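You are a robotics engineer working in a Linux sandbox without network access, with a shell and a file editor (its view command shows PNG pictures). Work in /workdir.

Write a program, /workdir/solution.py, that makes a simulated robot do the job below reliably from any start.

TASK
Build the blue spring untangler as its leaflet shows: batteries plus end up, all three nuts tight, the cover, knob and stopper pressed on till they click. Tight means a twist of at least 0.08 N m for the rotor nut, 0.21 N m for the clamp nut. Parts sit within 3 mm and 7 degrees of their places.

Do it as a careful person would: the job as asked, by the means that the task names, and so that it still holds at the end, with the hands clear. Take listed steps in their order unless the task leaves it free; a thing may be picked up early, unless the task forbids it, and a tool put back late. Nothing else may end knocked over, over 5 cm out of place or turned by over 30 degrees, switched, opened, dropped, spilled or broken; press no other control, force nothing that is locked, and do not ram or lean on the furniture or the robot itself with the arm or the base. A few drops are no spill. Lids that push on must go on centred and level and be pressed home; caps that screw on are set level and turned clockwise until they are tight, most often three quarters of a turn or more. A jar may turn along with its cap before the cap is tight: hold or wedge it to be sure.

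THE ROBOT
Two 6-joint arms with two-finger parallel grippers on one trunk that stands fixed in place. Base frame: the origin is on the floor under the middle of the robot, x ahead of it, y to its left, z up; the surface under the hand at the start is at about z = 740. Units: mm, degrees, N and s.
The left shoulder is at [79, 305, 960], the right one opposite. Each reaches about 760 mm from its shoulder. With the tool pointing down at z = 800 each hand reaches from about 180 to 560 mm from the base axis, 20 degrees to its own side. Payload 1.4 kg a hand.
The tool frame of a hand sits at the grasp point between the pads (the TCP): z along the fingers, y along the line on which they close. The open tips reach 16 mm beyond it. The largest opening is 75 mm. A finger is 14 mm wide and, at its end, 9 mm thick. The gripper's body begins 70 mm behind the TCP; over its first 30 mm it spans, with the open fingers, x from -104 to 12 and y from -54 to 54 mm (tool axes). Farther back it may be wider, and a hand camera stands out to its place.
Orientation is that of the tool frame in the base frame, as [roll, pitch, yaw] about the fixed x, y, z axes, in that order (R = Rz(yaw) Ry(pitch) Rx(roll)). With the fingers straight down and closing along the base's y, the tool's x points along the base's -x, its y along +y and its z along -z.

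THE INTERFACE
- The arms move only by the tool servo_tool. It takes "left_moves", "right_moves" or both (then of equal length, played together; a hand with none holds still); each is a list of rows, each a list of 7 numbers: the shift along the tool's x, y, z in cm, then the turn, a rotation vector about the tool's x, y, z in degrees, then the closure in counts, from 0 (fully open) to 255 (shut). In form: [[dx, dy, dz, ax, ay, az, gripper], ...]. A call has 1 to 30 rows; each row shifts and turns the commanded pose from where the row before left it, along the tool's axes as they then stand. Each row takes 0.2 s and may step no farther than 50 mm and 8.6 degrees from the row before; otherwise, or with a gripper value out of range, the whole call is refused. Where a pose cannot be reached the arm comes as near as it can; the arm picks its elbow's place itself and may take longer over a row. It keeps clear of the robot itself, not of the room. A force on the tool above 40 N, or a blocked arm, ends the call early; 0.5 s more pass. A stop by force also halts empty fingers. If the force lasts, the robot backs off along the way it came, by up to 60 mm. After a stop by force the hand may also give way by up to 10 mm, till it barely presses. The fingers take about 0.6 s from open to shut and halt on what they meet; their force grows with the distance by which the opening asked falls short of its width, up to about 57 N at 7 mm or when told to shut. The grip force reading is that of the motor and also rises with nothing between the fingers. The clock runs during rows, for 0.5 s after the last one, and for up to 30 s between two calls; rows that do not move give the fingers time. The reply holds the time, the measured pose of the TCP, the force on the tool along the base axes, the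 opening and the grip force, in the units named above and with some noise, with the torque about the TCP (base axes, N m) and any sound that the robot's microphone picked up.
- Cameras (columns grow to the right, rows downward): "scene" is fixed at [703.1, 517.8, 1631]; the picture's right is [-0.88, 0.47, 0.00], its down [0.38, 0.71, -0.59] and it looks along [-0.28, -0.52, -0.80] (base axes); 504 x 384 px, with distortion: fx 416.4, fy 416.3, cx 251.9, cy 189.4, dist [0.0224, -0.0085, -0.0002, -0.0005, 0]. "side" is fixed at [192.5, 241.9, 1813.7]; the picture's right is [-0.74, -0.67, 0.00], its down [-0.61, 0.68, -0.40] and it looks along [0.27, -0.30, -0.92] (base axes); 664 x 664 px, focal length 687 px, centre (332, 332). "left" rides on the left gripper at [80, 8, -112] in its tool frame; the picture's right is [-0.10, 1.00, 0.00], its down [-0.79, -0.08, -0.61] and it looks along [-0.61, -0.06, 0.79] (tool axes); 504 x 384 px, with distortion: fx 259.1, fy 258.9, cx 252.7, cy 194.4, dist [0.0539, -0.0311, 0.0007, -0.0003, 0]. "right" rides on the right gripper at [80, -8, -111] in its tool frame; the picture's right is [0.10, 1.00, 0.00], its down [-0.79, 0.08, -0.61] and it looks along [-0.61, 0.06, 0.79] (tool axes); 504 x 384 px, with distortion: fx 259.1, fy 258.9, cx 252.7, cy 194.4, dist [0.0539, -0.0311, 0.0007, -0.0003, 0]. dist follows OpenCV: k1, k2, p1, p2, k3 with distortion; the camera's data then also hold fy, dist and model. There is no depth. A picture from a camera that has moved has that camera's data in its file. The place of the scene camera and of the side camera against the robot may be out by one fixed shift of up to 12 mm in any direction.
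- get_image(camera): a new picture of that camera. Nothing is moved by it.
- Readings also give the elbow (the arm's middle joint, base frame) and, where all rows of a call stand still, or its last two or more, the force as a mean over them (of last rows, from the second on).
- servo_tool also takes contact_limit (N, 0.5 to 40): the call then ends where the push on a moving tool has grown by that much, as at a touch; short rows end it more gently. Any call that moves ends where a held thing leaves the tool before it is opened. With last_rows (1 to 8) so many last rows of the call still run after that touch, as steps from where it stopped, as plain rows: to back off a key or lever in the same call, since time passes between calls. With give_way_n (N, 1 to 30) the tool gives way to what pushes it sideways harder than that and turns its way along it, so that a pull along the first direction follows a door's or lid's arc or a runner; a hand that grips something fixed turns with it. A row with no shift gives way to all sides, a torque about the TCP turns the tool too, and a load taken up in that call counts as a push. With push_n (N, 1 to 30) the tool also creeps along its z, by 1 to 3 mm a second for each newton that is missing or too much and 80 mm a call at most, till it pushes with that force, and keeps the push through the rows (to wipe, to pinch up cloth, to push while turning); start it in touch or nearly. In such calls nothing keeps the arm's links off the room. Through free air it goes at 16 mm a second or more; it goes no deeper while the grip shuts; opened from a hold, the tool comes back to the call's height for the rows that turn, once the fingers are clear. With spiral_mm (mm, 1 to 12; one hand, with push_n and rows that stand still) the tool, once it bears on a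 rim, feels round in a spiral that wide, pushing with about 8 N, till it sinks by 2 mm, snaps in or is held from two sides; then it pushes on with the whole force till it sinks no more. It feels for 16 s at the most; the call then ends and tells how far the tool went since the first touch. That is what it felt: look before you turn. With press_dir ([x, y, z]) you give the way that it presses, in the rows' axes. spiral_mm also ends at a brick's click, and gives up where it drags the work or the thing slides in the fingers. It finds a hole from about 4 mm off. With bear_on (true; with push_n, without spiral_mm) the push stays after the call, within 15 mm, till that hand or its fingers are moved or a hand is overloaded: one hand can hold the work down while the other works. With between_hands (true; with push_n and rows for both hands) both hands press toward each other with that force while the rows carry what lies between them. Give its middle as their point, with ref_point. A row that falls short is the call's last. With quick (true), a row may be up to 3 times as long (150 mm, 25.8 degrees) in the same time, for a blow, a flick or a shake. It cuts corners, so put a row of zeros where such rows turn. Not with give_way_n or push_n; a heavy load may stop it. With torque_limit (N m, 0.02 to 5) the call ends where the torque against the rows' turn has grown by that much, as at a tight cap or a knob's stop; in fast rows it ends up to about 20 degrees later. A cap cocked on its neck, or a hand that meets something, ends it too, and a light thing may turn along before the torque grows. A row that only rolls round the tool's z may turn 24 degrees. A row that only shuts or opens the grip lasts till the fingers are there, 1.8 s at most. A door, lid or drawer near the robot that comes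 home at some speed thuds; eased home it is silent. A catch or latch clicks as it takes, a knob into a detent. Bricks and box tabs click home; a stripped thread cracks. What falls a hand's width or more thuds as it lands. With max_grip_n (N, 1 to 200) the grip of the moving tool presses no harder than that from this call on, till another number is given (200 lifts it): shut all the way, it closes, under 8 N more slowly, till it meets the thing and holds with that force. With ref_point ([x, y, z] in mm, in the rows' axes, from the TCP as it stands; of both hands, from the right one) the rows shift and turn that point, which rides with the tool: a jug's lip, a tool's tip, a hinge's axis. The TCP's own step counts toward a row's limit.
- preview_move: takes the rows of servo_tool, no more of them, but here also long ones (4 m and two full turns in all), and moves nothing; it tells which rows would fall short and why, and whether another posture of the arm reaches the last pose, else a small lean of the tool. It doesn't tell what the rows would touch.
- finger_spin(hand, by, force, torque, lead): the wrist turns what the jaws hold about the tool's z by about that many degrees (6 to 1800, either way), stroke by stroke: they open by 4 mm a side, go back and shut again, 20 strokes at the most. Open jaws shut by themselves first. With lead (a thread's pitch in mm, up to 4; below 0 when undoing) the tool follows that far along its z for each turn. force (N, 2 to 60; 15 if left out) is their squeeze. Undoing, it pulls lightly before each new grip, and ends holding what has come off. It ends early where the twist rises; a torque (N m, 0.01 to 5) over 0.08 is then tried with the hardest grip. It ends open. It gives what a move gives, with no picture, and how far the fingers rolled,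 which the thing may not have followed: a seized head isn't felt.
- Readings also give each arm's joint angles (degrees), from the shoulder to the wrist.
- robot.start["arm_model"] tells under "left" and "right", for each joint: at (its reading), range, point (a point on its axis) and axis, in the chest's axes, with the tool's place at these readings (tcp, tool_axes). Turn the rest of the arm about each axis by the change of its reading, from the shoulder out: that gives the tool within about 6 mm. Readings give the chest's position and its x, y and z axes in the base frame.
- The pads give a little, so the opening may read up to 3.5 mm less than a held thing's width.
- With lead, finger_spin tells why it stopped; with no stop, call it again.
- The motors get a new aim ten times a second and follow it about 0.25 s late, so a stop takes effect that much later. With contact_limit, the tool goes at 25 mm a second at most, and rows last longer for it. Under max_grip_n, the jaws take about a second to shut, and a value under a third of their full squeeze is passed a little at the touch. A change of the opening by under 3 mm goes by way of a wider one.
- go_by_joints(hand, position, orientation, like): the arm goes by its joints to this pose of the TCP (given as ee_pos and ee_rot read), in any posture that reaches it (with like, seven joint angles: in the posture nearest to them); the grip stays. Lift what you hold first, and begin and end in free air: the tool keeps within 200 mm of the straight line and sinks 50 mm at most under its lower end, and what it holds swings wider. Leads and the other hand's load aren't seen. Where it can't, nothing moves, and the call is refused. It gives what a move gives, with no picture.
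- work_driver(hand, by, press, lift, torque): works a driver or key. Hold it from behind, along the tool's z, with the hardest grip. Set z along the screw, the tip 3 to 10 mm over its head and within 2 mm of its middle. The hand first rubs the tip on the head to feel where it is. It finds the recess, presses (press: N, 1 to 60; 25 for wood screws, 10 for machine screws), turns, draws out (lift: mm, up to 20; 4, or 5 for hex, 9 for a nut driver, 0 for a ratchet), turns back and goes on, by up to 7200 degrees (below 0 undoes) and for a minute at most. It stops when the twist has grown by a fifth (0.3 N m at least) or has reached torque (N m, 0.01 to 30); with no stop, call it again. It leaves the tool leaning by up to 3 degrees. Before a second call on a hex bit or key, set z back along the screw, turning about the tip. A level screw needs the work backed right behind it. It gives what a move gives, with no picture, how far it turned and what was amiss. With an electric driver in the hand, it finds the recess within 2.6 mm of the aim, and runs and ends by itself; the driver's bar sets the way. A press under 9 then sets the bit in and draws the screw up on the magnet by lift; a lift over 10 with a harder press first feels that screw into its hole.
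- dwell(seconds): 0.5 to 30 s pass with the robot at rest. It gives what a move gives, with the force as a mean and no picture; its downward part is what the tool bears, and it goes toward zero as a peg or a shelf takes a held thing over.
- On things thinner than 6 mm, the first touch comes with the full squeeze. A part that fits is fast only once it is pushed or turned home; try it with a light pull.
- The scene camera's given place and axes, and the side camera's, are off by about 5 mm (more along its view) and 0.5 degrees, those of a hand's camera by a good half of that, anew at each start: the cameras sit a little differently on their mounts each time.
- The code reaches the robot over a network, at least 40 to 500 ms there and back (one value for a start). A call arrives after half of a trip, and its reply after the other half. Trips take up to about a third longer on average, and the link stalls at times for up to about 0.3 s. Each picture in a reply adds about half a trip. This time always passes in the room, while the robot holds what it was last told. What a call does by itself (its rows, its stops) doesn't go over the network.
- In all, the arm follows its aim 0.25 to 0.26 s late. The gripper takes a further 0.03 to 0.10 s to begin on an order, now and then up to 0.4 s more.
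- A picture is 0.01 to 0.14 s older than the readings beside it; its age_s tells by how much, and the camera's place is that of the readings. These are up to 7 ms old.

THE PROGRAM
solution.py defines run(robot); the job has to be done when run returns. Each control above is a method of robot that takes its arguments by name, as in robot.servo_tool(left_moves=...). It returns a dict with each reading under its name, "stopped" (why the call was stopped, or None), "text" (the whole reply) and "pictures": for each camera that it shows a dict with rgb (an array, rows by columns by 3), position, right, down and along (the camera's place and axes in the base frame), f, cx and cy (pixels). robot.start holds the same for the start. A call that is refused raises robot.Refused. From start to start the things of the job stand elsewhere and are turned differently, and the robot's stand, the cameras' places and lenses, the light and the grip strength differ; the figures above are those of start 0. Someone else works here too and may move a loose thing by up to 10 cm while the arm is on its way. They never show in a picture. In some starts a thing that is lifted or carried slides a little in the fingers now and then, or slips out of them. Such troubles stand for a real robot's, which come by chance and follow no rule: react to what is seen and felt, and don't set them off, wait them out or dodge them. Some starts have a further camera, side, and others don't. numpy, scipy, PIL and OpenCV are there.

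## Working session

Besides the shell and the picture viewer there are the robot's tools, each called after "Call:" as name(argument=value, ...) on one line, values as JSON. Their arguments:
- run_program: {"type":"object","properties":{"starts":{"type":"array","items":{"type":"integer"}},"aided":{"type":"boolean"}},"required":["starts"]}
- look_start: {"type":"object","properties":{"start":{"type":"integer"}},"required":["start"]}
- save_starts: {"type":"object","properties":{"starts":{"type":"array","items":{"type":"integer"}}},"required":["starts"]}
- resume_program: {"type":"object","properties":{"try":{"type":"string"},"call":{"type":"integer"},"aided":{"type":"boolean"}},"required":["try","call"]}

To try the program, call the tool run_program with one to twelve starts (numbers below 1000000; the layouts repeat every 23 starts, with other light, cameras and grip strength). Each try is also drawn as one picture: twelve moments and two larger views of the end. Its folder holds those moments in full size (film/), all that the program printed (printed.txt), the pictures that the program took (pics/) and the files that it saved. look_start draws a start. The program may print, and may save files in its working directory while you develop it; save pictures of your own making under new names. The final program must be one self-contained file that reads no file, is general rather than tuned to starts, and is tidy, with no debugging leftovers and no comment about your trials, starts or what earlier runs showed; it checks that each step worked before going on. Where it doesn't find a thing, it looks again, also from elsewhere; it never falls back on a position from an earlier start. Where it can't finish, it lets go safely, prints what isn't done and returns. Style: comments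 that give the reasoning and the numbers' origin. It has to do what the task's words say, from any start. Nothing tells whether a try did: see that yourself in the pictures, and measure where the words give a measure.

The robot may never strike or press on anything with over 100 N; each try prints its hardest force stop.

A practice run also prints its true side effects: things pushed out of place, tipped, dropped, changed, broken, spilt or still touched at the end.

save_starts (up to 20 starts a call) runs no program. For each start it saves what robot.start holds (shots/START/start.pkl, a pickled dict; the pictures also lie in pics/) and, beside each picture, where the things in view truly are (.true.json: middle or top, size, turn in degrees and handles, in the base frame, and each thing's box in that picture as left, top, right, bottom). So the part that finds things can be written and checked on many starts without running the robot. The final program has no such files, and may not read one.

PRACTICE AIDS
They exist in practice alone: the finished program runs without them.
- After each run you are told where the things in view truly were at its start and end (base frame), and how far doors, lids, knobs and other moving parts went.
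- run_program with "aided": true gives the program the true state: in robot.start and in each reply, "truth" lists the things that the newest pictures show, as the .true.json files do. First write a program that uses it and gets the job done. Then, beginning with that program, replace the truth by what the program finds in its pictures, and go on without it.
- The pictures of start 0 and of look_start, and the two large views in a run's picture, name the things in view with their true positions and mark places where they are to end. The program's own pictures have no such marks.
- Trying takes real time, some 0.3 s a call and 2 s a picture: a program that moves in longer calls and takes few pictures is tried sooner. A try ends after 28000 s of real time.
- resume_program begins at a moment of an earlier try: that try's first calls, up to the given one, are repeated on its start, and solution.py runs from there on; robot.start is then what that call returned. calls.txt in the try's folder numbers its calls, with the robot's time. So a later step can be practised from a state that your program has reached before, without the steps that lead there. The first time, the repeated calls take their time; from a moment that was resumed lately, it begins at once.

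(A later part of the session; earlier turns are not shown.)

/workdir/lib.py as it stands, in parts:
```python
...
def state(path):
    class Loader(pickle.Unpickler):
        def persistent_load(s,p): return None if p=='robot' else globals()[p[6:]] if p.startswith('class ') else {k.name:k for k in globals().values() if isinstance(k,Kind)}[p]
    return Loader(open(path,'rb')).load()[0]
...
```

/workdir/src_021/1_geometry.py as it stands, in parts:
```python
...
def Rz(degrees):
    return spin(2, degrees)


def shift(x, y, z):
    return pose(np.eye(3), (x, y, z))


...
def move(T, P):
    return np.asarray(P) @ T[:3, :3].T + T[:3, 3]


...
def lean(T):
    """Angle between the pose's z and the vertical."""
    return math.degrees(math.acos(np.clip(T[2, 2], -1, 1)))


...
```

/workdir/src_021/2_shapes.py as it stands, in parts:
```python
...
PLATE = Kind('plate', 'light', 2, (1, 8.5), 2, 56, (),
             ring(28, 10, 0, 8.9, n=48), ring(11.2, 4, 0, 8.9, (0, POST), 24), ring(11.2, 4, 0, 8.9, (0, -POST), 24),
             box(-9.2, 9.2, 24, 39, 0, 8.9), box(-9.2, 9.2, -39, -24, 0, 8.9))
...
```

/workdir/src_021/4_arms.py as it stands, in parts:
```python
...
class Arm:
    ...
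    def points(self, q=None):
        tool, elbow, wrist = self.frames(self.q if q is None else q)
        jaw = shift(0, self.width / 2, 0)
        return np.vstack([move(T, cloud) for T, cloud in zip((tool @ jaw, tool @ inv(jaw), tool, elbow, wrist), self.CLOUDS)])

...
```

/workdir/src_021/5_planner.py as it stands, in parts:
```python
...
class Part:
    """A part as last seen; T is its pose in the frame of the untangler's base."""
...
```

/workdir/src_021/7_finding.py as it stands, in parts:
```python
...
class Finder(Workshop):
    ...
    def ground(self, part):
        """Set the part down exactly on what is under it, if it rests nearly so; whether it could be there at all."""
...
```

```bash
cd /workdir && cat src/4_*.py; cat dev/hooks.py dev/run1.py dev/cfg.py off.py
```

```text
# ---------------------------------------------------------------- what is believed

class Estimate:
    """A pose T, and how its twist depends (J) on the errors of the belief."""

    def __init__(self, T, J):
        self.T, self.J = T, J

    def __matmul__(self, other):
        T, J = (other.T, other.J) if isinstance(other, Estimate) else (other, 0)
        return Estimate(self.T @ T, adjoint(inv(T)) @ self.J + J)

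    def inv(self):
        return Estimate(inv(self.T), -adjoint(self.T) @ self.J)


class Belief:
    """A Kalman filter over named values, each of them a pose or six angles."""

    def __init__(self, *names):
        self.rows = {name: slice(6 * k, 6 * k + 6) for k, name in enumerate(names)}
        self.value, self.P = dict.fromkeys(names, np.eye(4)), np.zeros((6 * len(names),) * 2)

    def __getitem__(self, name):
        return Estimate(self.value[name], np.eye(len(self.P))[self.rows[name]])

    def base(self):
        return self.value['base']

    def blur(self, name, doubt, keep=1.0):
        rows = self.rows[name]
        self.P[rows] *= keep
        self.P[:, rows] *= keep
        self.P[rows, rows] += doubt

    def reset(self, name, value, doubt):
        self.value[name] = value
        self.blur(name, doubt, 0.0)

    def doubt(self, estimate):
        return estimate.J @ self.P @ estimate.J.T

    def learn(self, predict, fit, doubt):
        """Take in a fit that began from predict() with this doubt; large corrections need a second pass."""
        J, done = predict().J, np.zeros(len(self.P))
        gain = self.P @ J.T @ np.linalg.inv(doubt)
        for _ in range(3):
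            change = gain @ (untwist(inv(predict().T) @ fit.T) + J @ done) - done
            done += change
            for name, rows in self.rows.items():
                old = self.value[name]
                self.value[name] = old + np.degrees(change[rows]) if old.ndim == 1 else old @ twist(change[rows])
        self.P -= self.P @ J.T @ np.linalg.solve(np.eye(6) + fit.H @ doubt, fit.H @ J @ self.P)
        self.P = (self.P + self.P.T) / 2


# ---------------------------------------------------------------- an arm

class Arm:
    """Moves one arm by its joints. q are the joint angles as read, aim the pose last asked for.

    The joints are springs with friction; STIFFNESS (N mm per radian) and STICK (degrees that a joint stays behind)
    were measured on the robot. Shaking the aim to and fro by a little more than STICK frees them.
    The belief holds the arm's errors: it reads its joints wrong by fixed offsets, its camera sits a little off
    on the hand (mount), and what is left over (play) changes as the arm moves.
    """

    STIFFNESS = np.array([80e3, 80e3, 80e3, 10e3, 10e3, 10e3])
    STICK = np.array([0.26, 0.82, -0.55, 0.6, 0.55, 0.45])
    DYING = (1.8, 1.8, 1.7, 1.6, 1.5, 1.35, 1.2, 1.05, 0)
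    PLAY = spread(0.8, 0.25)
    FINGER = Mesh(*[box(*b) for b in STAIR]).points(11)
    CLOUDS = (FINGER, FINGER * [1, -1, 1], Mesh(*[box(*b) for b in BODY]).points(18), FOREARM_MESH.points(35), WRIST_MESH.points(30))

    def __init__(self, robot, belief, hand, listener):
        self.robot, self.belief, self.hand, self.side = robot, belief, hand, 1 if hand == 'left' else -1
        self.opening, self.squeeze, self.aim, self.sag, self.q, self.listener = 75, 200, None, np.zeros(6), None, listener
        self.note(robot.start)
        self.lens = inv(self.reading(robot.start)) @ camera_pose(robot.start['pictures'][hand])
        belief.reset((hand, 'offsets'), np.zeros(6), np.diag(np.radians([1, 1, 1, 2.5, 2.5, 2.5]) ** 2))
        belief.reset((hand, 'mount'), np.eye(4), spread(3, 0.35))
        belief.reset((hand, 'play'), np.eye(4), self.PLAY)

    def reading(self, reply):
        return pose(Rotation.from_euler('xyz', reply[self.hand + '_ee_rot'], degrees=True).as_matrix(), reply[self.hand + '_ee_pos'])

    def note(self, reply):
        self.reply, self.width = reply, reply[self.hand + '_width']
        self.arrive(self.reading(reply))
        self.listener(reply, self.reading(reply)[:3, 3])

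    def arrive(self, T):
        """What was known of the play fades over about 120 mm or 25 degrees; the shoulder's yaw has backlash besides."""
        q = backward(self.side, T)
        if np.isnan(q).any():
            return
        if self.q is not None:
            step, name = untwist(inv(forward(self.side, self.q)) @ T), (self.hand, 'play')
            keep = math.exp(-norm(step[:3]) / 120 - math.degrees(norm(step[3:])) / 25)
            slack = self.tool().J[:, self.belief.rows[self.hand, 'offsets']][:, 0] * math.radians(min(abs(q[0] - self.q[0]), 0.15))
            self.belief.value[name] = twist(keep * untwist(self.belief.value[name]))
            self.belief.blur(name, (1 - keep ** 2) * self.PLAY + np.outer(slack, slack), keep)
        self.q = q

    def tool(self, q=None):
        """Where the tool truly is, now or at the reading q."""
        offsets = self.belief[self.hand, 'offsets']
        true = (self.q if q is None else q) + offsets.T
        T = forward(self.side, true)
        J = np.kron(np.eye(2), T[:3, :3].T) @ jacobian(self.side, true, T[:3, 3])
        return Estimate(T, J @ offsets.J) @ self.belief[self.hand, 'play']

    def camera(self, q=None):
        return self.tool(q) @ self.lens @ self.belief[self.hand, 'mount']

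    def joints(self, T):
        """The readings at which the tool truly has the pose (or poses) T."""
        return backward(self.side, T @ inv(self.belief.value[self.hand, 'play']), BENT) - self.belief.value[self.hand, 'offsets']

    def frames(self, q):
        frames = chain(self.side, q + self.belief.value[self.hand, 'offsets'])
        return frames[-1] @ self.belief.value[self.hand, 'play'], frames[2], frames[3]

    def mesh(self, q=None):
        tool, elbow, wrist = self.frames(self.q if q is None else q)
        return (fingers(self.width) + PALM).at(tool) + FOREARM_MESH.at(elbow) + WRIST_MESH.at(wrist)

    def points(self, q=None):
        tool, elbow, wrist = self.frames(self.q if q is None else q)
        jaw = shift(0, self.width / 2, 0)
        return np.vstack([move(T, cloud) for T, cloud in zip((tool @ jaw, tool @ inv(jaw), tool, elbow, wrist), self.CLOUDS)])

    def view(self):
        reply = self.robot.get_image(camera=self.hand)
        view = View(reply['pictures'][self.hand])
        self.listener(reply, view.T[:3, 3])
        self.arrive(view.T @ inv(self.lens))
        view.arm, view.q, view.T = self, self.q, self.camera().T
        return view

    def take_aim(self):
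        """Set the aim to where the arm is. Rows count from it; it is not known after a stop, and drifts over many rows."""
        q, s, T = self.q, self.side, forward(self.side, self.q)
        with contextlib.suppress(self.robot.Refused):
            self.note(self.robot.go_by_joints(
                hand=self.hand, position=T[:3, 3].tolist(), like=[-s * q[0], q[1], 0, q[2], q[3], 90 + s * q[4], s * q[5]],
                orientation=Rotation.from_matrix(T[:3, :3]).as_euler('xyz', degrees=True).tolist()))
        self.aim = forward(self.side, self.q) if self.reply.get('stopped') else T

    def begin(self, opening):
        """A fresh start with an empty hand, whose fingers go to this opening with the next move."""
        self.opening, self.aim, self.sag = opening, None, np.zeros(6)

    def send(self, way, pace=1.0, **options):
        """Aim at these joint angles in turn, a row or more for each; pace 1 is 40 mm or 8 degrees a row."""
        if self.aim is None:
            self.take_aim()
        aims, last = [], backward(self.side, self.aim)
        for q in way:
            far = max(norm(jacobian(self.side, x, forward(self.side, x)[:3, 3])[:3] @ np.radians(q - last)) for x in (last, q))
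            turn = max(norm(jacobian(self.side, x, 0)[3:] @ (q - last)) for x in (last, q))
            n = max(math.ceil(max(far / 40, turn / 8.2, np.abs(q - last).max() / 10) / pace), 1)
            aims += [forward(self.side, last + (q - last) * k / n) for k in range(1, n + 1)]
            last = q
        steps = [untwist(inv(a) @ b) for a, b in zip([self.aim] + aims, aims)]
        rows = [np.r_[x[:3] / 10, np.degrees(x[3:])].round(5).tolist() + [round(255 * max(1 - self.opening / 75, 0))] for x in steps]
        for first in range(0, len(rows), 30):
            self.note(self.robot.servo_tool(**{self.hand + '_moves': rows[first:first + 30]}, max_grip_n=self.squeeze, **options))
            trouble = self.reply['stopped'] or 'would meet' in self.reply['text'] and 'it would meet the robot'
            if trouble:
                self.aim = None
                raise (Slip if 'left the tool' in trouble else Setback)(f'the {self.hand} arm was stopped: {trouble}')
            self.aim = aims[:first + 30][-1]

    def shaken(self, way, strengths):
        """The shoulder's friction grows with its load, by about a third from a middling to a full reach."""
        stick = self.STICK * [1, np.clip(0.7 + way[-1][1] / 80, 0.8, 1.35), 1, 1, 1, 1]
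        return [q + stick * strength * (-1) ** k for k, (q, strength) in enumerate(zip(way, strengths))]

    def miss(self, q, upright=0.4):
        """How far the tool is from where it would be at the reading q (mm); height counts by the factor upright."""
        return norm((forward(self.side, q) - forward(self.side, self.q))[:3, 3] * [1, 1, upright])

    def settle(self, q, within, via=(), pace=1.0, upright=0.4):
        """Come to rest at the reading q, in free air.

        Each try scatters by 0.7 mm sideways and up to 3 mm in height; the mean of what is missing, as under a
        part's weight, is added to the aim.
        """
        for attempt in range(4):
            self.send([x + self.sag for x in list(via) + self.shaken([q] * 9, self.DYING)], pace)
            via, self.sag = (), np.clip(self.sag + (q - self.q) / (2 + attempt / 2), -1.2, 1.2)
            if self.miss(q, upright) < within * (1 + attempt / 6):
                return
        if self.miss(q) > within + 4:
            self.aim = None
            raise Setback(f'the {self.hand} arm stays {self.miss(q):.0f} mm from where it is sent')

    def line(self, T, step=8.0):
        """Readings along the straight way from here to the tool pose T."""
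        here = self.tool().T
        x = untwist(inv(here) @ T)
        n = math.ceil(max(norm(x[:3]), 150 * norm(x[3:])) / step + 1e-6)
        way = self.joints(np.array([here @ twist(x * k / n) for k in range(1, n + 1)]))
        if not np.isfinite(way).all():
            raise Setback('out of reach')
        return way

    def glide(self, T, within, step=8.0, upright=0.4):
        """Straight to the tool pose T, shaking on the way so that friction doesn't bend the line."""
        way = self.line(T, step)
        self.settle(way[-1], within, self.shaken(way, [1.4] * (len(way) - 1)), upright=upright)

    def grip(self, opening, squeeze=200, then=()):
        """Move the fingers while the arm stands still; then it may go on along a way."""
        self.opening, self.squeeze = opening, squeeze
        if self.aim is None:
            self.take_aim()
        self.send([backward(self.side, self.aim), *then])

    def straining(self, q, point, direction=(0, 0, -1)):
        """How far the aim must lie beyond the posture q for each newton of a push at this point."""
        return np.degrees(direction @ jacobian(self.side, q, point)[:3] / self.STIFFNESS)

    def bear(self, T, point, forces, radii=0.0, wiggle=0.0):
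        """Go straight down to the tool pose T, then push down at the point with these forces, a row for each.

        Meanwhile the aim circles at these radii, and turns to and fro about the point by wiggle degrees for
        each mm of them. An aim that simply lay deeper would push the part outward as well.
        """
        turn, radii = np.arange(len(forces)) * 0.75, radii * np.ones(len(forces))
        round_ = self.joints(np.array([shift(*point + [r * math.cos(a), r * math.sin(a), 0]) @ Rz(wiggle * r * math.sin(0.6 * a))
                                       @ shift(*-point) @ T for r, a in zip(radii, turn)]))
        way = np.vstack([self.line(T, 4), round_ + np.outer(forces, self.straining(self.q, point))])
        if not np.isfinite(way).all():
            raise Setback('out of reach')
        self.send(self.shaken(way + self.sag, [1.4] * (len(way) - 1) + [0]), 0.9)

    def pull(self, way):
        """Drag what the hand holds along this straight way; the pull grows by a newton whenever it stalls."""
        start, ahead, gone, force = self.tool().T, unit(way), 0, 1
        while gone < norm(way) - 3:
            if force > 20:
                raise Setback('the base does not slide')
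            q = self.joints(shift(*ahead * min(gone + 4, norm(way))) @ start)
            self.send(self.shaken([q + force * self.straining(q, start[:3, 3], ahead)] * 5, (1.5, 1.4, 1.2, 1.05, 0)))
            before, gone = gone, (self.tool().T - start)[:3, 3] @ ahead
            force += gone - before < 1.5
        self.send([self.q])


# ================================================================ development only
import pickle, time, os, traceback, sys
np.set_printoptions(precision=1, suppress=True, linewidth=200)
LOG = open('log.txt', 'a', buffering=1)
STATE = dict(calls=0, pics=0, job=None, t=0, depth=0, truth={})
def log(*a): print(f"{STATE['calls']:4d} {STATE['t']:5.0f}s" + ' ' * STATE['depth'], *a, file=LOG)
_init = Setback.__init__
def setback_init(self, *a): _init(self, *a); log('SETBACK', *a)
Setback.__init__ = setback_init
def six(x): return np.r_[x[:3], np.degrees(x[3:])]
def where(T): return f"{T[:3, 3]} lean {lean(T):.1f} yaw {bearing(T[:, 0]):.1f}"
class Late(BaseException): pass
class Spy:
    def __init__(s, robot): s.r, s.start, s.Refused = robot, robot.start, robot.Refused
    def __getattr__(s, name):
        def call(**k):
            try: r = getattr(s.r, name)(**k)
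            except s.r.Refused as e:
                log('REFUSED', name, e); raise
            STATE['calls'] += 1; STATE['t'] = r.get('time_s', STATE['t']); STATE['pics'] += name == 'get_image'
            if name == 'get_image': STATE['seen'] = r.get('truth')
            keys = set(k for k in r)
            extra = [l for l in r['text'].split('\n') if l.split(':')[0] not in keys and l.strip() and name != 'get_image']
            if extra or r.get('stopped'): log('  text:', r.get('stopped'), extra)
            if STATE['t'] > STATE.get('limit', 1e9): raise Late('time limit')
            for k2 in r:
                if k2 not in s.start and 'mean' not in k2 and 'stops so far' not in k2 and k2 not in ('truth', 'taken') and 'allow' not in k2: log('  key:', k2, r[k2])
            return r
        return call
def overlay(view, mesh, T, others, name, k=3):
    uv = view.pixel(move(T, mesh.V)); lo = np.clip(uv.min(0) - 25, 0, view.size - 30).astype(int); hi = np.clip(uv.max(0) + 25, lo + 30, view.size).astype(int)
    k = int(np.clip(520 // (hi - lo).max(), 1, 5))
    im = cv2.resize((255 * (view.rgb[lo[1]:hi[1], lo[0]:hi[0]] / 255.) ** .7).astype('uint8'), None, fx=k, fy=k, interpolation=cv2.INTER_CUBIC)[..., ::-1].copy()
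    e = Edges(view, mesh, T, others, 2.5)
    for (u, v), o in zip(view.pixel(move(T, e.P)) - lo, e.sign == 0): cv2.circle(im, (int(((u + .5) * k - .5) * 16), int(((v + .5) * k - .5) * 16)), 11, (0, 255, 0) if o else (0, 0, 255), -1, cv2.LINE_AA, 4)
    os.makedirs('fits', exist_ok=True); cv2.imwrite(f'fits/{name}.jpg', im[::-1, ::-1], [cv2.IMWRITE_JPEG_QUALITY, 92])
_observe = Workshop.observe
def observe(self, view, mesh, anchor, others, *a, **k):
    before = (view.arm.camera(view.q).inv() @ anchor()); sd = six(np.sqrt(np.diag(self.belief.doubt(before)))); scene = Scene(union(others).at(inv(view.arm.camera(view.q).T)))
    fit = _observe(self, view, mesh, anchor, others, *a, **k)
    name = 'base' if len(mesh.V) > 600 else 'fingers' if mesh.tone[0] < 0 else 'part'
    if fit.count:
        log(f"  {view.arm.hand[0]} {name} {'ok ' if fit.good else 'BAD'} sh {fit.share:.2f} pr {fit.proof:.2f} n {fit.count} d {norm(fit.T[:3, 3]):.0f} dx {six(untwist(inv(before.T) @ fit.T))} sd {sd}" + (f" -> {where(self.placed())}" + told(self, self.focus) if name == 'part' else ''))
        if name == 'part' or not fit.good or STATE['pics'] < 10: overlay(view, mesh, fit.T, scene, f"{STATE['calls']:04d}_{name}")
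    if name != 'fingers':
        with open('views.pkl', 'ab') as f: pickle.dump((STATE['calls'], STATE['pics'], view.arm.hand, name, fit.good, inv(self.belief.base()) @ view.T, self.focus and (self.focus.kind.name, self.focus.T, bool(self.holder)), view.arm.width, view.q), f)
    return fit
Workshop.observe = observe
def traced(cls, name, after=None):
    f = getattr(cls, name)
    def g(self, *a, **k):
        d = [x.kind.name if hasattr(x, 'kind') else x.hand if isinstance(x, Arm) else round(float(x), 1) if np.isscalar(x) and not isinstance(x, str) else '' for x in a]
        if not after: log(name, *d)
        STATE['depth'] += 1
        try: r = f(self, *a, **k)
        finally: STATE['depth'] -= 1
        if after: log(name, *d, after(self, r, *a))
        return r
    setattr(cls, name, g)
def carry_text(c):
    if c is None: return 'NONE'
    T = c.start @ c.G; U = c.end @ c.G; f = lambda T: f"{bearing(-T[:3, 0]):.0f}/{math.degrees(math.asin(-T[2, 0])):.0f}"
    return f"{c.arm.hand} cost {c.cost:.0f} {f(T)}>{f(U)} open {c.opening:.0f}/{c.release:.0f} tcp {c.G[:3, 3]}"
for n in ('inspect', 'take', 'insert', 'align', 'press', 'let_go', 'watch', 'calibrate', 'screw', 'survey', 'recover', 'set_down', 'check', 'search', 'do', 'confirm', 'shift_aside', 'put_away', 'lower', 'find_in_seat', 'make_room', 'pull_base', 'finish'):
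    if hasattr(Job, n): traced(Job, n)
traced(Job, 'plan', lambda s, r, *a: f"{r[0].kind.name} {carry_text(r[1])} final {r[2]} cpu {time.process_time():.0f}")
for n in ('bear',): traced(Job, n, lambda s, r, *a: f"{where(s.placed())} w {s.holder.width} F {s.holder.reply[s.holder.hand + '_wrist_force']}")
traced(Job, 'travel', lambda s, r, arm, q, *a: f"{q} miss {arm.miss(q):.1f}")
traced(Job, 'park', lambda *a: '')
traced(Job, 'hauling', lambda s, r, way: f"{way} {carry_text(r)}")
_pull = Arm.pull
def pull(s, way):
    send = s.send; start = s.tool().T
    def logged(*a, **k):
        send(*a, **k); log(f"  pull {(s.tool().T - start)[:3, 3]} F {s.reply[s.hand + '_wrist_force']} w {s.width}")
    s.send = logged
    try: _pull(s, way)
    finally: del s.send
Arm.pull = pull
_shift_aside = Job.shift_aside
def shift_aside(s, part, carry): log('  aside', carry_text(carry), carry and (inv(s.belief.base()) @ carry.end)[:3, 3]); return _shift_aside(s, part, carry)
Job.shift_aside = shift_aside
_grip = Arm.grip
def grip(s, opening, squeeze=200, then=()):
    _grip(s, opening, squeeze, then)
    if not len(then): log(f"grip {opening:.0f} w {s.width} force {s.reply[s.hand + '_grasp_force']}")
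Arm.grip = grip
_settle = Arm.settle
def settle(self, q, *a, **k):
    c = STATE['calls']; _settle(self, q, *a, **k); log(f"  settle calls {STATE['calls'] - c} miss {self.miss(q):.1f} sag {np.round(self.sag * 10)}")
Arm.settle = settle
KN = {'battery cell': CELL, 'beater peg': PEG, 'spacer ring': SPACER, 'beater rotor': ROTOR, 'untangler drum': DRUM, 'outlet chute': SLIDE, 'spring cup': BIN, 'drum plate': PLATE, 'feed hopper': HOPPER, 'battery cover': COVER, 'speed knob': DIAL, 'rotor nut': ROTOR_NUT, 'clamp nut': CLAMP_NUT}
KINDS_BY_NAME = {k.name: k for k in (*KN.values(), STOPPER, HANDLE)}
def true_pose(t):
    k = KN[t['name']]; R = Rz(t['yaw'] + (0 if k is CLAMP_NUT else 90))
    if t['tilt'] > 10: return shift(*t['centre'][:2], 740) @ R @ k.rests[1]
    return shift(*t['centre'][:2], t['foot_top_z'][0]) @ R
def true_base(B): return shift(535.4 if B[0, 3] < 560 else 585.4, round((B[1, 3] - 54.5) / 50) * 50 + 54.5, 740)
def told(job, part):
    seen = [t for t in STATE.get('seen') or [] if KN.get(t['name']) is part.kind]
    if not seen: return ''
    TB = job.room @ inv(true_base(job.world(job.room))); t = min(seen, key=lambda t: norm(move(TB, t['centre']) - part.middle()))
    return f" | err {part.middle() - move(TB, t['centre'])} true tilt {t['tilt']} yaw {wrap(t['yaw'] + 90):.0f}"
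_prepare = Finder.prepare
def prepare(self, v):
    with open('survey.pkl', 'ab') as f: pickle.dump((STATE['pics'], v.arm.hand, inv(self.belief.base()) @ v.T, v.arm.tool().T, v.T, self.belief.base()), f)
    return _prepare(self, v)
Finder.prepare = prepare
_prove = Finder.prove
def prove(self, *a):
    score, part = _prove(self, *a)
    if score > .42: log(f'  prove {part.kind.name} {score:.2f} {where(part.T)}' + told(self, part))
    return score, part
Finder.prove = prove
_enough = Wrench.enough
def enough(self, twists):
    ok = _enough(self, twists)
    if STATE.get('hard'): ok = len(twists) == 17 and ok
    if ok or len(twists) == 17: log('  twists', ok, *twists, 'grip', self.arm.reply[self.arm.hand + '_grasp_force'])
    return ok
Wrench.enough = enough
traced(Wrench, 'measure', lambda s, r: f"height {s.height:.2f} base {bearing(s.shop.room[:, 0]):.1f}")
traced(Wrench, 'run_down'); traced(Wrench, 'tighten')
traced(Job, 'swing', lambda s, r, st: f"{r[0].hand} {r[3][0]}>{r[3][-1]} open {r[2]} tilt {-math.degrees(math.asin(r[1][2, 0])):.0f} cpu {time.process_time():.0f}")
def felt(self, arm, seat):
    r, h = arm.reply, arm.hand; lag = backward(arm.side, arm.aim) - arm.q; x = untwist(arm.aim @ inv(forward(arm.side, arm.q)))
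    log(f"  felt w {arm.width} grip {r[h + '_grasp_force']} F {r[h + '_wrist_force']} tq {r[h + '_ft_torque']} lag {np.round(lag * 100).astype(int)} turn {math.degrees(x[5]):.2f} at {bearing(arm.tool().T[:, 1]) - 90:.1f} z {self.height(seat):.1f}")
Job.felt = felt
class Saver(pickle.Pickler):
    def persistent_id(s, o):
        if isinstance(o, Spy): return 'robot'
        if isinstance(o, Kind): return o.name
        if isinstance(o, type) and o.__name__ in globals() and globals()[o.__name__] is o and o.__module__ == Job.__module__: return 'class ' + o.__name__
def save(job, tag):
    with open(f"state_{STATE['calls']:04d}_{tag}.pkl", 'wb') as f: Saver(f).dump((job, STATE['calls']))
def load(path, robot):
    class Loader(pickle.Unpickler):
        def persistent_load(s, p): return robot if p == 'robot' else globals()[p[6:]] if p.startswith('class ') else KINDS_BY_NAME[p]
    job, STATE['calls'] = Loader(open(path, 'rb')).load(); return job

_persist = Job.persist
def persist(self, task, done, tries):
    def logged():
        try: task()
        except (Setback, Hopeless): raise
        except Exception: log(traceback.format_exc()[-900:]); raise
    return _persist(self, logged, done, tries)
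Job.persist = persist
_recover = Job.recover
def recover(self):
    try: _recover(self)
    except (Setback, Hopeless): raise
    except Exception: log(traceback.format_exc()[-900:]); raise
Job.recover = recover
_do = Job.do
def do(job, step):
    k = job.steps.index(step); save(job, step.kind.name.replace(' ', '_'))
    log('STEP', k, step.kind.name, f'cpu {time.process_time():.0f}')
    _do(job, step)
Job.do = do
_send = Arm.send
def send(s, way, *a, **k):
    try: _send(s, way, *a, **k)
    finally:
        if STATE.get('loud'):
            T = forward(s.side, s.q); want = STATE['loud'](s)
            log(f"    send {len(way)} off {(T - want)[:3, 3]} w {s.width} F {s.reply[s.hand + '_wrist_force']} lag {np.round((way[-1] - s.q) * 10)}")
Arm.send = send
_strokes = Wrench.strokes
def strokes(w, n):
    def want(arm):
        P = arm.joints(w.tool(np.linspace(w.turns[0] + 10, w.turns[-1] - 10, 100))); return forward(arm.side, P[np.nanargmin(norm(P - arm.q))])
    STATE['loud'] = want
    try: return _strokes(w, n)
    finally: STATE['loud'] = None
Wrench.strokes = strokes
def run(robot):
    robot = Spy(robot); job = Job(robot); STATE['limit'] = LIMIT
    try:
        try: job.build()
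        except Hopeless as e: print('Giving up:', e)
        job.finish()
    except (Exception, Late) as e:
        log(traceback.format_exc()[-900:]); print(repr(e))
    save(job, 'end')
    import resource
    print('cpu', round(time.process_time()), STATE['calls'], STATE['pics'], 'MB', resource.getrusage(0).ru_maxrss // 1024)

LIMIT = 4500
import os,sys,glob,pickle
os.makedirs('/tmp/w',exist_ok=True); os.chdir('/tmp/w')
for f in sorted(glob.glob('/workdir/src/*.py'))+['/workdir/dev/hooks.py']: exec(compile(open(f).read(),f,'exec'))
for r in sorted(glob.glob('/workdir/runs/021*')):
    job=load(sorted(glob.glob(r+'/state_*'))[-1],None)
    mx={}
    f=open(r+'/views.pkl','rb')
    while True:
        try: v=pickle.load(f); mx.setdefault(v[2],[]).append(v[8])
        except EOFError: break
    print(r[-3:],*[f"{h} {job.belief.value[h,'offsets']} max q4 {np.max(mx[h],0)[3]:.1f}" for h in ('left','right')])
```

```bash
cd /workdir && cat src/2_*.py; cat lib.py; ls runs/021_start160; grep -n "prove\|search\|SETBACK" runs/021_start160/log.txt | head -90
```

```text
# ---------------------------------------------------------------- meshes

class Mesh:
    """Triangles (for what hides what), edges (for what shows in a picture) and points (for what is in the way).

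    A piece is (corners, triangles) or (corners, triangles, tone); tone is its brightness against the
    other pieces: 0 where that can't be told, as on bright steel, and -1 where only the outline is known.
    """

    def __init__(self, *pieces):
        first = np.cumsum([0] + [len(p[0]) for p in pieces])
        self.V = np.vstack([p[0] for p in pieces])
        F = np.vstack([p[1] + n for p, n in zip(pieces, first)])
        tone = np.concatenate([np.full(len(p[1]), p[2] if len(p) > 2 else 1.0) for p in pieces])
        N = np.cross(self.V[F[:, 1]] - self.V[F[:, 0]], self.V[F[:, 2]] - self.V[F[:, 0]])
        real = norm(N) > 1e-6
        self.F, self.N, self.tone, self.stuff = F[real], unit(N[real]), tone[real], np.zeros(real.sum(), int)
        sides = {}
        for k, (a, b, c) in enumerate(self.F.tolist()):
            for pair in ((a, b), (b, c), (c, a)):
                sides.setdefault(tuple(sorted(pair)), []).append(k)
        E = np.array([pair + tuple(faces) for pair, faces in sides.items() if len(faces) == 2])
        bend = (self.N[E[:, 2]] * self.N[E[:, 3]]).sum(1)
        self.E, self.crease = E[bend < 0.99995], bend[bend < 0.99995] < 0.6

    def at(self, T):
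        other = copy.copy(self)
        other.V, other.N = move(T, self.V), self.N @ T[:3, :3].T
        return other

    def __add__(self, other):
        both, v, f = copy.copy(self), len(self.V), len(self.F)
        for name, offset in dict(V=0, F=v, N=0, tone=0, stuff=self.stuff.max() + 1, E=[v, v, f, f]).items():
            setattr(both, name, np.concatenate([getattr(self, name), getattr(other, name) + offset]))
        both.crease = np.concatenate([self.crease, other.crease])
        return both

    def points(self, step):
        """Points on the surface about step apart; corners and edges come first, so thinning keeps them."""
        A, B = self.V[self.E[:, 0]], self.V[self.E[:, 1]]
        tri, rng = self.V[self.F], np.random.default_rng(0)
        area = norm(np.cross(tri[:, 1] - tri[:, 0], tri[:, 2] - tri[:, 0])) / 2
        e = rng.choice(len(A), int(3 * norm(B - A).sum() / step), p=norm(B - A) / norm(B - A).sum())
        f = rng.choice(len(tri), int(4 * area.sum() / step ** 2), p=area / area.sum())
        P = np.vstack([self.V, A[e] + (B - A)[e] * rng.random((len(e), 1)),
                       np.einsum('ni,nij->nj', rng.dirichlet([1, 1, 1], len(f)), tri[f])])
        return P[np.unique(np.floor(P / step) @ [1, 1e3, 1e6], return_index=True)[1]]


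def loft(rings, closed=True, tube=False):
    """Skin over rings that run anticlockwise, from the bottom up the outside."""
    m, n, F = len(rings), len(rings[0]), []
    for i in range(m if tube else m - 1):
        for j in range(n if closed else n - 1):
            a, b, c, d = i * n + j, i * n + (j + 1) % n, (i + 1) % m * n + (j + 1) % n, (i + 1) % m * n + j
            F += [(a, b, c), (a, c, d)]
    if not tube:
        for j in range(1, n - 1):
            F += [(0, j + 1, j), ((m - 1) * n, (m - 1) * n + j, (m - 1) * n + j + 1)]
    elif not closed:
        for i in range(1, m - 1):
            F += [(0, i * n, (i + 1) * n), (n - 1, (i + 2) * n - 1, (i + 1) * n - 1)]
    return np.vstack(rings).astype(float), np.array(F)


def lathe(profile, at=(0, 0), tube=False, n=32, arc=None):
    """A profile of (radius, height) turned about an upright axis."""
    a = np.radians(np.linspace(*arc, n) if arc else np.arange(n) * 360 / n)
    rings = [np.c_[at[0] + r * np.cos(a), at[1] + r * np.sin(a), np.full(n, z)] for r, z in profile]
    return loft(rings, not arc, tube)


def block(x0, x1, y0, y1, profile, corner=0.0, tube=False):
    """A rectangle swept along a profile of (inset, height), with round corners if asked."""
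    rings = []
    for inset, z in profile:
        r = max(corner - inset, 0.05) if corner else 0.0
        rings.append([(x - sx * (inset + r) + r * math.cos(a), y - sy * (inset + r) + r * math.sin(a), z)
                      for k, (x, y, sx, sy) in enumerate(((x1, y1, 1, 1), (x0, y1, -1, 1),
                                                          (x0, y0, -1, -1), (x1, y0, 1, -1)))
                      for a in (np.radians(90 * k + np.linspace(0, 90, 4)) if corner else [0.0])])
    return loft(rings, True, tube)


def box(x0, x1, y0, y1, z0, z1):
    return block(x0, x1, y0, y1, [(0, z0), (0, z1)])


def soft_box(x0, x1, y0, y1, z0, z1, radius):
    """A box whose upright and upper edges are rounded."""
    top = [(radius * (1 - math.cos(a)), z1 - radius * (1 - math.sin(a))) for a in np.radians([0, 30, 60, 90])]
    return block(x0, x1, y0, y1, [(0, z0)] + top, radius)


def frame(x, y, a, b, z0, z1, wall):
    """A wall round a rectangle of half sides a and b, with a 1 mm lead-in."""
    return block(x - a, x + a, y - b, y + b, [(0, z0), (0, z1), (wall - 1, z1), (wall, z1 - 1), (wall, z0)], tube=True)


def rod(radius, z0, z1, at=(0, 0), n=16):
    return lathe([(radius, z0), (radius, z1 - 0.8), (radius - 0.8, z1)], at, n=n)


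def ring(outer, inner, z0, z1, at=(0, 0), n=32, arc=None):
    return lathe([(outer, z0), (outer, z1), (inner + 0.6, z1), (inner, z1 - 0.6), (inner, z0)], at, True, n, arc)


def toned(tone, piece):
    return piece + (tone,)


def placed(T, piece):
    return move(T, piece[0]), piece[1]


# ---------------------------------------------------------------- the kit
# All sizes were measured by fitting these shapes to pictures of the kit. The base's frame lies on the
# table under the rotor's shaft, with x toward the leaflet; a part's frame lies in the middle of its
# underside and is turned like the base's once the part is in.

CELLS, KNOB, CUP, CHUTE, POST, SOCKET = (4.4, 102.3), (-81.5, 94.2), -90.2, -49.0, 45.0, 16.0
DECK, HOUSING = 10.0, 55.9

BASE = Mesh(soft_box(-118, 44.7, -65.8, 132.4, 0, DECK, 1.5),
            soft_box(-59.4, 37.4, -58, 58, DECK, HOUSING, 4.1),
            soft_box(-104.2, -58, 70.2, 119.8, DECK, 28.5, 4.9),
            toned(0, rod(2.6, 28.5, 37.9, KNOB, 12)),
            block(-32.4, 41.2, 81.5, 123.3, [(0, DECK), (0, 35.6), (4.5, 35.6), (4.5, DECK)], tube=True),
            toned(0.35, frame(*CELLS, 32.3, 16.4, DECK, 42.7, 2.6)),
            toned(0.35, box(2.9, 5.9, 89.8, 115, DECK, 42.2)),
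            frame(CUP, 0, 24.7, 26.7, DECK, 14.8, 3.4),
            frame(CHUTE, 0, 8.5, 11.6, HOUSING, 63.2, 3.5),
            toned(0, rod(3.8, HOUSING, 141.9, (0, POST))),
            toned(0, rod(3.8, HOUSING, 141.9, (0, -POST))),
            toned(0, block(-3.8, 3.8, -5.4, 5.4, [(0, HOUSING), (0, 73.7), (1, 74.7)])),
            toned(0, rod(2.8, 74.7, 86.8, n=12)),
            ring(31.9, 27.3, HOUSING, 63.5, n=28, arc=(-150, 150)))

# What else stands on the bench, in the base's frame: the bench top, the stretch of it where the parts
# lie, the parts' wooden tray, and (drawn large) the twine, the spools and the next kit.
BENCH, AREA, TRAY = (-262, 300, -430, 420), (-275, 240, -415, 435), (-193, -59, -250, -106)
TRAY_TOP = 9.0
FURNITURE = Mesh(box(*TRAY, 0, TRAY_TOP + 1), lathe([(50, 0), (50, 30)], (258, 338), n=16),
                 box(230, 320, -520, -205, 0, 90), box(-140, 110, -600, -440, 0, 130))
LEAFLET, LEAFLET_PLACE = Mesh(placed(Ry(22), box(0, 4, -215, 215, 0, 330))), shift(118, 35, 0)


class Kind:
    """A sort of part: its shape, its colour, and how it may be held and may lie.

    fold: how many turns about z leave it the same (0: all). zone: the heights between which pads find a hold.
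    floor: the fingers stay above this. widths: how wide it is for each heading of the hand (degrees from the
    part's x) that finds a hold; one number if all do. rests: how it may lie besides standing; rare: how it may
    after a fall. flat: how far from its middle a flat side still gives a hold. wall: an open end is held by its
    wall, this far from the middle. bare: above this height it is bare metal.
    """

    def __init__(self, name, colour, fold, zone, floor, widths, rests, *pieces, rare=(), flat=0, wall=0, bare=99):
        self.name, self.colour, self.fold, self.zone, self.floor = name, colour, fold, zone, floor
        self.widths = widths if isinstance(widths, dict) else dict.fromkeys(range(0, 360, 10), widths)
        self.mesh, self.flat, self.wall, self.bare = Mesh(*pieces), flat, wall, bare
        self.points = self.mesh.points(3)
        self.height, self.radius = self.mesh.V[:, 2].max(), norm(self.mesh.V[:, :2]).max()
        self.middle = np.array([0, 0, self.height / 2])
        self.rests = [self.resting(R) for R in (np.eye(4),) + rests + rare]
        self.usual = self.rests[:1 + len(rests)]

    def painted(self, T):
        """Which faces show the kind's colour; the upright faces of steel mirror the table."""
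        return self.mesh.N @ T[2, :3] > 0.5 if self.colour == 'steel' else self.mesh.V[self.mesh.F, 2].min(1) < self.bare

    def resting(self, R):
        """The part turned by R, with its middle over the origin and its lowest point level with that."""
        x, y, _ = move(R, self.middle)
        return shift(-x, -y, -move(R, self.mesh.V)[:, 2].min()) @ R


def oblong(across_y, across_x):
    return {0: across_y, 90: across_x, 180: across_y, 270: across_x}


SIDE, OVER = Ry(90), Ry(180)
SLOPE = shift(-0.7, 0, 13.2) @ Ry(-6.2)
CELL = Kind('battery', 'green', 0, (33, 47), 35, 25.2, (SIDE,),
            toned(0.5, lathe([(11.8, 0), (12.6, 0.8), (12.6, 37.2)])),
            rod(12.62, 37.2, 48.3, n=32), lathe([(3.2, 48.3), (3.2, 50)], n=12), rare=(OVER,), bare=37)
DIAL = Kind('speed knob', 'yellow', 0, (3, 15.5), 3, 25.6, (SIDE,),
            lathe([(12.7, 0), (12.7, 15.8), (11.2, 17.3)]))
COVER = Kind('battery cover', 'dark', 2, (6, 26), 8, {0: 39.8, 180: 39.8}, (Rx(90),),
             box(-36.5, 36.5, -19.9, 19.9, 0, 27.3), flat=28)
SPACER = Kind('spacer', 'yellow', 0, (1, 9.5), 2, 23.6, (),
              ring(11.7, 7.2, 0, 9.9))
ROTOR = Kind('rotor', 'light', 2, (1, 8.5), 2, 45.5, (),
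             toned(0, lathe([(22.75, 0), (22.75, 8.9)], n=48)), box(-4.1, 4.1, -5.4, 5.4, 8.9, 8.95),
             *[toned(0, ring(7.1, 4.4, 8.9, 15.8, (0, y), 20)) for y in (SOCKET, -SOCKET)])
ROTOR_NUT = Kind('rotor nut', 'steel', 0, (8, 17.5), 10, 17.8, (SIDE,),
                 toned(0, lathe([(6.3, 0), (6.3, 7.6)], n=20)), toned(0, ring(8.9, 2.6, 7.6, 18, n=24)), rare=(OVER,))
PEG = Kind('peg', 'red', 0, (21, 31), 20.5, 8.4, (SIDE,),
           lathe([(3.1, 0), (4.15, 1.1), (4.15, 31), (3.1, 32.1)], n=20))
BIN = Kind('cup', 'purple', 2, (16, 35), 14, oblong(46, 42), (SIDE, Rx(90)),
           block(-21, 21, -23, 23, [(0, 0), (0, 36.5), (2.9, 36.5), (2.9, 2)], 5.3, True),
           box(-18, 18, -20, 20, 0, 2), rare=(OVER,), flat=10)
DRUM = Kind('drum', 'yellow', 1, (38, 58), 38, 54, (),
            lathe([(27, 0), (27, 59.6), (23.5, 59.6), (23.5, 0)], tube=True, n=48), box(-32, -23.5, -12.5, 12.5, 0, 7),
            toned(0, lathe([(27.05, 19.8), (27.05, 39.2), (23.45, 39.2), (23.45, 19.8)], tube=True, n=9, arc=(151, 209))))
SLIDE = Kind('chute', 'steel', 1, (14, 25), 13, oblong(26.3, 44), (Rx(69), Rx(-69)),
             placed(SLOPE, box(-21.5, 21.5, -13.2, -9.8, 0, 12)), placed(SLOPE, box(-21.5, 21.5, 9.8, 13.2, 0, 12)),
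             placed(SLOPE, box(-21.5, 21.5, -9.8, 9.8, 0, 1.7)), box(-4.8, 4.8, -8.1, 8.1, 0, 14),
             rare=(Ry(-32.2), Ry(44.3), OVER), wall=11.5)
PLATE = Kind('plate', 'light', 2, (1, 8.5), 2, 56, (),
             ring(28, 10, 0, 8.9, n=48), ring(11.2, 4, 0, 8.9, (0, POST), 24), ring(11.2, 4, 0, 8.9, (0, -POST), 24),
             box(-9.2, 9.2, 24, 39, 0, 8.9), box(-9.2, 9.2, -39, -24, 0, 8.9))
CLAMP_NUT = Kind('clamp nut', 'dark', 0, (5, 16.3), 4, 28, (SIDE,),
                 lathe([(9, 0), (9, 4.6)], n=24), lathe([(13.5, 4.6), (13.5, 16.7)]),
                 toned(0.3, lathe([(3.85, 16.7), (3.85, 16.75)], n=16)), rare=(OVER,))
HOPPER = Kind('hopper', 'red', 0, (32.5, 41.5), 26, 46.7, (Ry(68),),
              lathe([(8.6, 0), (9.5, 1), (9.5, 7.8), (13.4, 7.8), (13.4, 12), (12.4, 12), (23.35, 32), (23.35, 42),
                     (20.2, 42), (20.2, 32), (6.6, 12), (6.6, 0)], tube=True, n=40), rare=(OVER,))
STOPPER = Kind('stopper', 'dark', 0, (14, 25), 11, 14.8, (),
               lathe([(19.6, 0), (19.6, 6)]), lathe([(23.5, 6), (23.5, 9)], n=48), lathe([(6.4, 9), (7.6, 25.3)], n=24))
# the box under the knob, by which the base can be pulled
HANDLE = Kind('base', None, 2, (3, 16), 3, oblong(49.6, 46.2), (), box(-23.1, 23.1, -24.8, 24.8, 0, 18.5))
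HANDLE_PLACE = shift(-81.1, 95, DECK)


# ---------------------------------------------------------------- the hand
# A finger's cross sections as the hand's camera shows them: (z, front x, back x, thickness), in the tool's frame.

FINGER = ((-56, 9.7, -77, 22.8), (-35, 6.6, -44.3, 16.9), (-12, 6.9, -26.3, 7), (7, 6.2, -13.3, 4), (16.1, 5.9, -6.8, 2.5))
FINGERS = [Mesh(toned(-1, loft([np.array([(a, s * 0.4, z), (a, s * (0.4 + t), z), (b, s * (0.4 + t / 2), z), (b, s * 0.4, z)])[::s]
                                for z, a, b, t in FINGER]))) for s in (1, -1)]
PALM = Mesh(box(-104, 12, -56, 56, -100, -56), lathe([(32, -200), (32, -100)], (-44, 0), n=10),
            box(12, 92, -20, 20, -125, -98))
# To the touch the hand is larger than it looks. Felt out with a rod, a finger is a stair of boxes; then come
# the body, the motor and the camera. Each is (x0, x1, y0, y1, z0, z1), a finger's with y counted from its pad.
STAIR = np.array([(-7, 7, 0, 9, 4, 16), (-31, 7, 0, 11.5, -14.5, 4), (-52, 7, 0, 17.5, -34.5, -14.5), (-81, 10, 0, 25, -54, -34.5)])
BODY = np.array([(-112, 12, -56, 56, -100, -54), (-76, -12, -32, 32, -200, -100), (12, 92, -20, 20, -124, -100)])
# the forearm and the wrist, drawn large, in the frames of the elbow and the wrist's pitch
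FOREARM_MESH, WRIST_MESH = Mesh(box(0, 290, -42, 42, 15, 100)), Mesh(box(-50, 50, -55, 55, -110, 40))
# The robot keeps about 12 mm from its slab; a hand that got under it could not go straight up.
SLAB, KEEP_OFF = Mesh(box(100, SLAB_FRONT, -435, 435, 838, SLAB_TOP)), Mesh(box(100, SLAB_FRONT + 12, -447, 447, TABLE, SLAB_TOP + 12))
# besides the tips, these can be lowest
HAND_CORNERS = np.array([(x0, y, z1) for x0, *_, z1 in STAIR[1:] for y in (-45, 45)] + list(Mesh(*[box(*b) for b in BODY]).V))


def fingers(width):
    return FINGERS[0].at(shift(0, width / 2, 0)) + FINGERS[1].at(shift(0, -width / 2, 0))


def hand_gap(P, width, opening):
    """Distance to the nearest of the points P (tool frame) from a hand that opens from width to opening; negative inside."""
    P, least = P[(np.abs(P - [-10, 0, -92]) < [130, 95, 140]).all(1)], 30.0
    P[:, 1] = np.abs(P[:, 1])
    for solid in np.vstack([STAIR + np.array([0, 0, width, opening, 0, 0]) / 2, BODY]):
        gaps = np.maximum(solid[::2] - P, P - solid[1::2])
        gaps = gaps[gaps.max(1) < least]
        least = (norm(np.maximum(gaps, 0)) + np.minimum(gaps.max(1), 0)).min(initial=least)
    return least
import glob,json,pickle,sys
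for f in sorted(glob.glob('/workdir/src/*.py')): exec(open(f).read())
np.set_printoptions(precision=1,suppress=True,linewidth=200)
def loads(path):
    out=[]
    with open(path,'rb') as f:
        while True:
            try: out.append(pickle.load(f))
            except EOFError: return out
def pictures(run):
    return sorted(glob.glob(f'/workdir/runs/{run}/pics/*.png'),key=lambda p:int(p.split('/')[-1].split('_')[0]))
def picture(path):
    d=json.load(open(path[:-4]+'.json')); d['rgb']=cv2.imread(path)[...,::-1].copy(); return d
def records(run):
    """per picture: dict(view with .place, call, hand, focus, width, q)"""
    P=[p for p in pictures(run) if not p.split('/')[-1].startswith('000')]; out={}
    for call,pic,hand,name,good,place,focus,width,q in loads(f'/workdir/runs/{run}/views.pkl'):
        out[pic]=dict(call=call,pic=pic,hand=hand,place=place,focus=focus,width=width,q=q,path=P[pic-1],good=good,name=name)
    return [out[k] for k in sorted(out)]
def viewof(r):
    v=View(picture(r['path'])); v.place=r['place']; v.T=up(740)@v.place; return v
def lens(run,hand):
    d=picture(f'/workdir/runs/{run}/pics/000_{hand}.png'); return None
def crop(v,mesh,T,S=260,pad=8,others=None,both=True):
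    uv=v.pixel(move(T,mesh.V));c=(uv.min(0)+uv.max(0))/2;r=np.ptp(uv,axis=0).max()/2+pad;k=S/2/r
    M=np.array([[-k,0,S/2+k*c[0]],[0,-k,S/2+k*c[1]]]);im=cv2.warpAffine((255*(v.rgb/255.)**.65).astype('uint8')[...,::-1].copy(),M,(S,S),flags=cv2.INTER_CUBIC);o=im.copy()
    e=Edges(v,mesh,T,others,1.5)
    for p,w in zip(v.pixel(move(T,e.P))@M[:,:2].T+M[:,2],e.sign): cv2.circle(o,tuple((p*16).astype(int)),12,(0,255,0) if w==0 else (0,0,255),-1,cv2.LINE_AA,4)
    return np.hstack([im,o]) if both else o
def sheet(ims,n):
    ims=ims+[ims[0]*0]*(-len(ims)%n);cv2.imwrite('/workdir/v/a.png',np.vstack([np.hstack(ims[i:i+n]) for i in range(0,len(ims),n)]))
LENS={'left':pose(np.c_[[-.10,1,0],[-.79,-.08,-.61],[-.61,-.06,.79]],[80,8,-112]),'right':pose(np.c_[[.10,1,0],[-.79,.08,-.61],[-.61,.06,.79]],[80,-8,-111])}
for h in LENS:
    u,_,w=np.linalg.svd(LENS[h][:3,:3]); LENS[h][:3,:3]=u@w
def state(path):
    class Loader(pickle.Unpickler):
        def persistent_load(s,p): return None if p=='robot' else globals()[p[6:]] if p.startswith('class ') else {k.name:k for k in globals().values() if isinstance(k,Kind)}[p]
    return Loader(open(path,'rb')).load()[0]
def rebuilt(j,run,calls=None):
    """prepared views for these calls, with job j's base"""
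    out=[]
    for r in records(run):
        if calls is None or r['call'] in calls:
            v=View(picture(r['path'])); v.T=j.belief.base()@r['place']; a=j.arms[r['hand']=='right']; a.q,a.width=r['q'],r['width']
            o=j.other(a); keep=o.q; o.q=j.parking(o)
            v.arm,v.q,v.call=a,r['q'],r['call']; out.append(j.prepare(v)); o.q=keep
    return out
calls.txt
film
film.png
fits
log.txt
pics
printed.txt
solution.py
state_0097_end.pkl
survey.pkl
views.pkl
30:  21    62s  search 
31:  21    62s     prove clamp nut 0.80 [-162.4  -60.9    0.3] lean 0.3 yaw -2.9 | err [-0.  -1.4  0.7] true tilt 0 yaw 80
32:  21    62s     prove rotor nut 0.82 [-176.6   -2.1   -0.5] lean 0.0 yaw -0.5 | err [-0.2 -0.6 -0.5] true tilt 0 yaw -3
33:  21    62s     prove battery 0.87 [ 49.2 178.5   0.5] lean 0.2 yaw 1.1 | err [-1.5 -0.   0.5] true tilt 0 yaw 13
34:  21    62s     prove cup 0.79 [-43.3 193.6   0.5] lean 0.9 yaw 107.2 | err [-1.9 -0.2 -0.3] true tilt 0 yaw 107
35:  21    62s     prove clamp nut 0.87 [-268.5    6.2    0.1] lean 0.3 yaw -2.6 | err [-0.1 -1.3  0.5] true tilt 0 yaw 147
36:  21    62s     prove hopper 0.67 [   1.7 -153.4    2.3] lean 0.6 yaw -3.7 | err [ 3.2 -8.  -6.7] true tilt 0 yaw -63
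37:  21    62s     prove battery cover 0.79 [-144.   202.9   -0. ] lean 0.3 yaw 108.2 | err [-1.6  0.3 -0.4] true tilt 0 yaw 108
38:  21    62s     prove speed knob 0.79 [-210.7  185.1    0. ] lean 0.0 yaw -0.6 | err [-3.3  0.6 -0.3] true tilt 0 yaw -132
39:  21    62s     prove battery 0.82 [-69.8 360.5   0.1] lean 0.3 yaw 2.0 | err [-2.4  2.1  0.1] true tilt 0 yaw -47
40:  21    62s     prove chute 0.62 [ -9.  113.8  36.1] lean 68.8 yaw 6.3 | err [156.8 403.6  27.1] true tilt 0 yaw -18
41:  21    62s     prove peg 0.89 [ -27.3 -251.5   -0.9] lean 0.0 yaw -2.3 | err [ 1.1 -4.  -0.8] true tilt 0 yaw 69
42:  21    62s     prove peg 0.57 [215.1 199.5   4.1] lean 90.1 yaw -130.1 | err [252.9 460.  -11.9] true tilt 0 yaw 69
49:  27   110s     prove spacer 0.80 [-207.9  277.5   -0.1] lean 0.2 yaw -0.2 | err [-2.5  3.  -0.2] true tilt 0 yaw 7
50:  27   110s     prove stopper 0.72 [-192.   375.9   -0.2] lean 0.1 yaw 0.9
51:  27   110s     prove rotor 0.77 [147.1 365.    0. ] lean 0.8 yaw 12.4 | err [-1.5  1.4 -0.1] true tilt 0 yaw -168
52:  27   110s   SETBACK there is no place to look from
53:  27   110s   SETBACK there is no place to look from
55:  29   120s     prove plate 0.80 [  21.9 -154.5   -1.3] lean 0.1 yaw 84.4 | err [-0.7 -3.  -0.9] true tilt 0 yaw 84
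56:  29   120s     prove drum 0.87 [  10.4 -339.3   -0.6] lean 0.6 yaw -107.9 | err [-2.2 -6.1 -0.8] true tilt 0 yaw -110
59:  31   127s     prove peg 0.81 [-211.6 -168.3    0. ] lean 0.3 yaw -1.3 | err [-0.1 -0.8  0.1] true tilt 0 yaw -174
73:  45   156s     prove plate 0.88 [  23.4 -156.3   -0.1] lean 1.0 yaw 84.1 | err [ 0.8 -4.8  0.3] true tilt 0 yaw 84
78:  51   181s     prove plate 0.88 [  23.5 -155.9   -0. ] lean 1.2 yaw 84.1 | err [ 0.8 -4.5  0.4] true tilt 0 yaw 84
79:  51   181s     prove plate 0.91 [  22.3 -155.9   -0.5] lean 1.1 yaw 84.3 | err [-0.3 -4.5 -0. ] true tilt 0 yaw 84
84:  55   201s     prove plate 0.86 [  23.4 -154.1   -0.2] lean 0.6 yaw 84.2 | err [ 0.8 -2.7  0.2] true tilt 0 yaw 84
96:  67   242s     prove plate 0.88 [  22.7 -154.2   -0.2] lean 0.7 yaw 84.2 | err [ 0.1 -2.8  0.3] true tilt 0 yaw 84
107:  77   270s     prove plate 0.88 [  21.5 -156.1   -0. ] lean 0.8 yaw 84.6 | err [-1.1 -4.6  0.4] true tilt 0 yaw 84
```

```bash
cd /workdir && cat > g3.py <<'E'
from lib import *
j=state('runs/021_start160/state_0097_end.pkl')
for p in j.parts: print(p.kind.name,p.T[:3,3],lean(p.T))
part=Part(PLATE,shift(22.7,-154.2,-0.2)@Rz(84.2))
print(j.ground(part),part.T[:3,3])
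kind=PLATE
inner=move(part.T, kind.middle + (kind.points - kind.middle) * 0.7)
for o in j.parts:
    m=np.mean(cKDTree(o.points()).query(inner)[0]<2)
    if m: print(o.kind.name,m)
E
python3 g3.py; ls runs/021_start160/fits | head -30; ls runs/021_start160/pics | head -30
```

```text
clamp nut [-162.4  -60.9    0. ] 0.0
rotor nut [-176.6   -2.1    0. ] 0.0
battery [ 49.1 178.5   0. ] 0.0
cup [-43.3 193.3   0. ] 0.0
clamp nut [-268.5    6.2    0. ] 0.0
hopper [   1.8 -153.5    0. ] 0.0
battery cover [-144.   202.8    0. ] 0.0
speed knob [-210.7  185.1    0. ] 0.0
battery [-69.8 360.6   0. ] 0.0
peg [ -27.3 -251.5    0. ] 0.0
spacer [-207.9  277.5    0. ] 0.0
stopper [-192.   375.9    0. ] 0.0
rotor [147.1 364.9   0. ] 0.0
chute [ -9.  113.8  36.1] 68.83448990754921
drum [  10.4 -339.6    0. ] 0.0
peg [-211.5 -168.3    0. ] 0.0
False [  22.7 -154.2    0. ]
hopper 0.1669793621013133
0003_base.jpg
0003_fingers.jpg
0007_base.jpg
0007_fingers.jpg
0009_base.jpg
0009_fingers.jpg
0011_base.jpg
0011_fingers.jpg
0014_base.jpg
0014_fingers.jpg
0016_base.jpg
0016_fingers.jpg
0019_base.jpg
0019_fingers.jpg
0021_base.jpg
0021_fingers.jpg
0024_base.jpg
0067_base.jpg
000_left.json
000_left.png
000_right.json
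000_right.png
000_scene.json
000_scene.png
000_side.json
000_side.png
004_left.json
004_left.png
009_left.json
009_left.png
012_left.json
012_left.png
014_left.json
014_left.png
020_right.json
020_right.png
023_right.json
023_right.png
027_right.json
027_right.png
029_right.json
029_right.png
033_left.json
033_left.png
039_right.json
039_right.png
042_right.json
042_right.png
```

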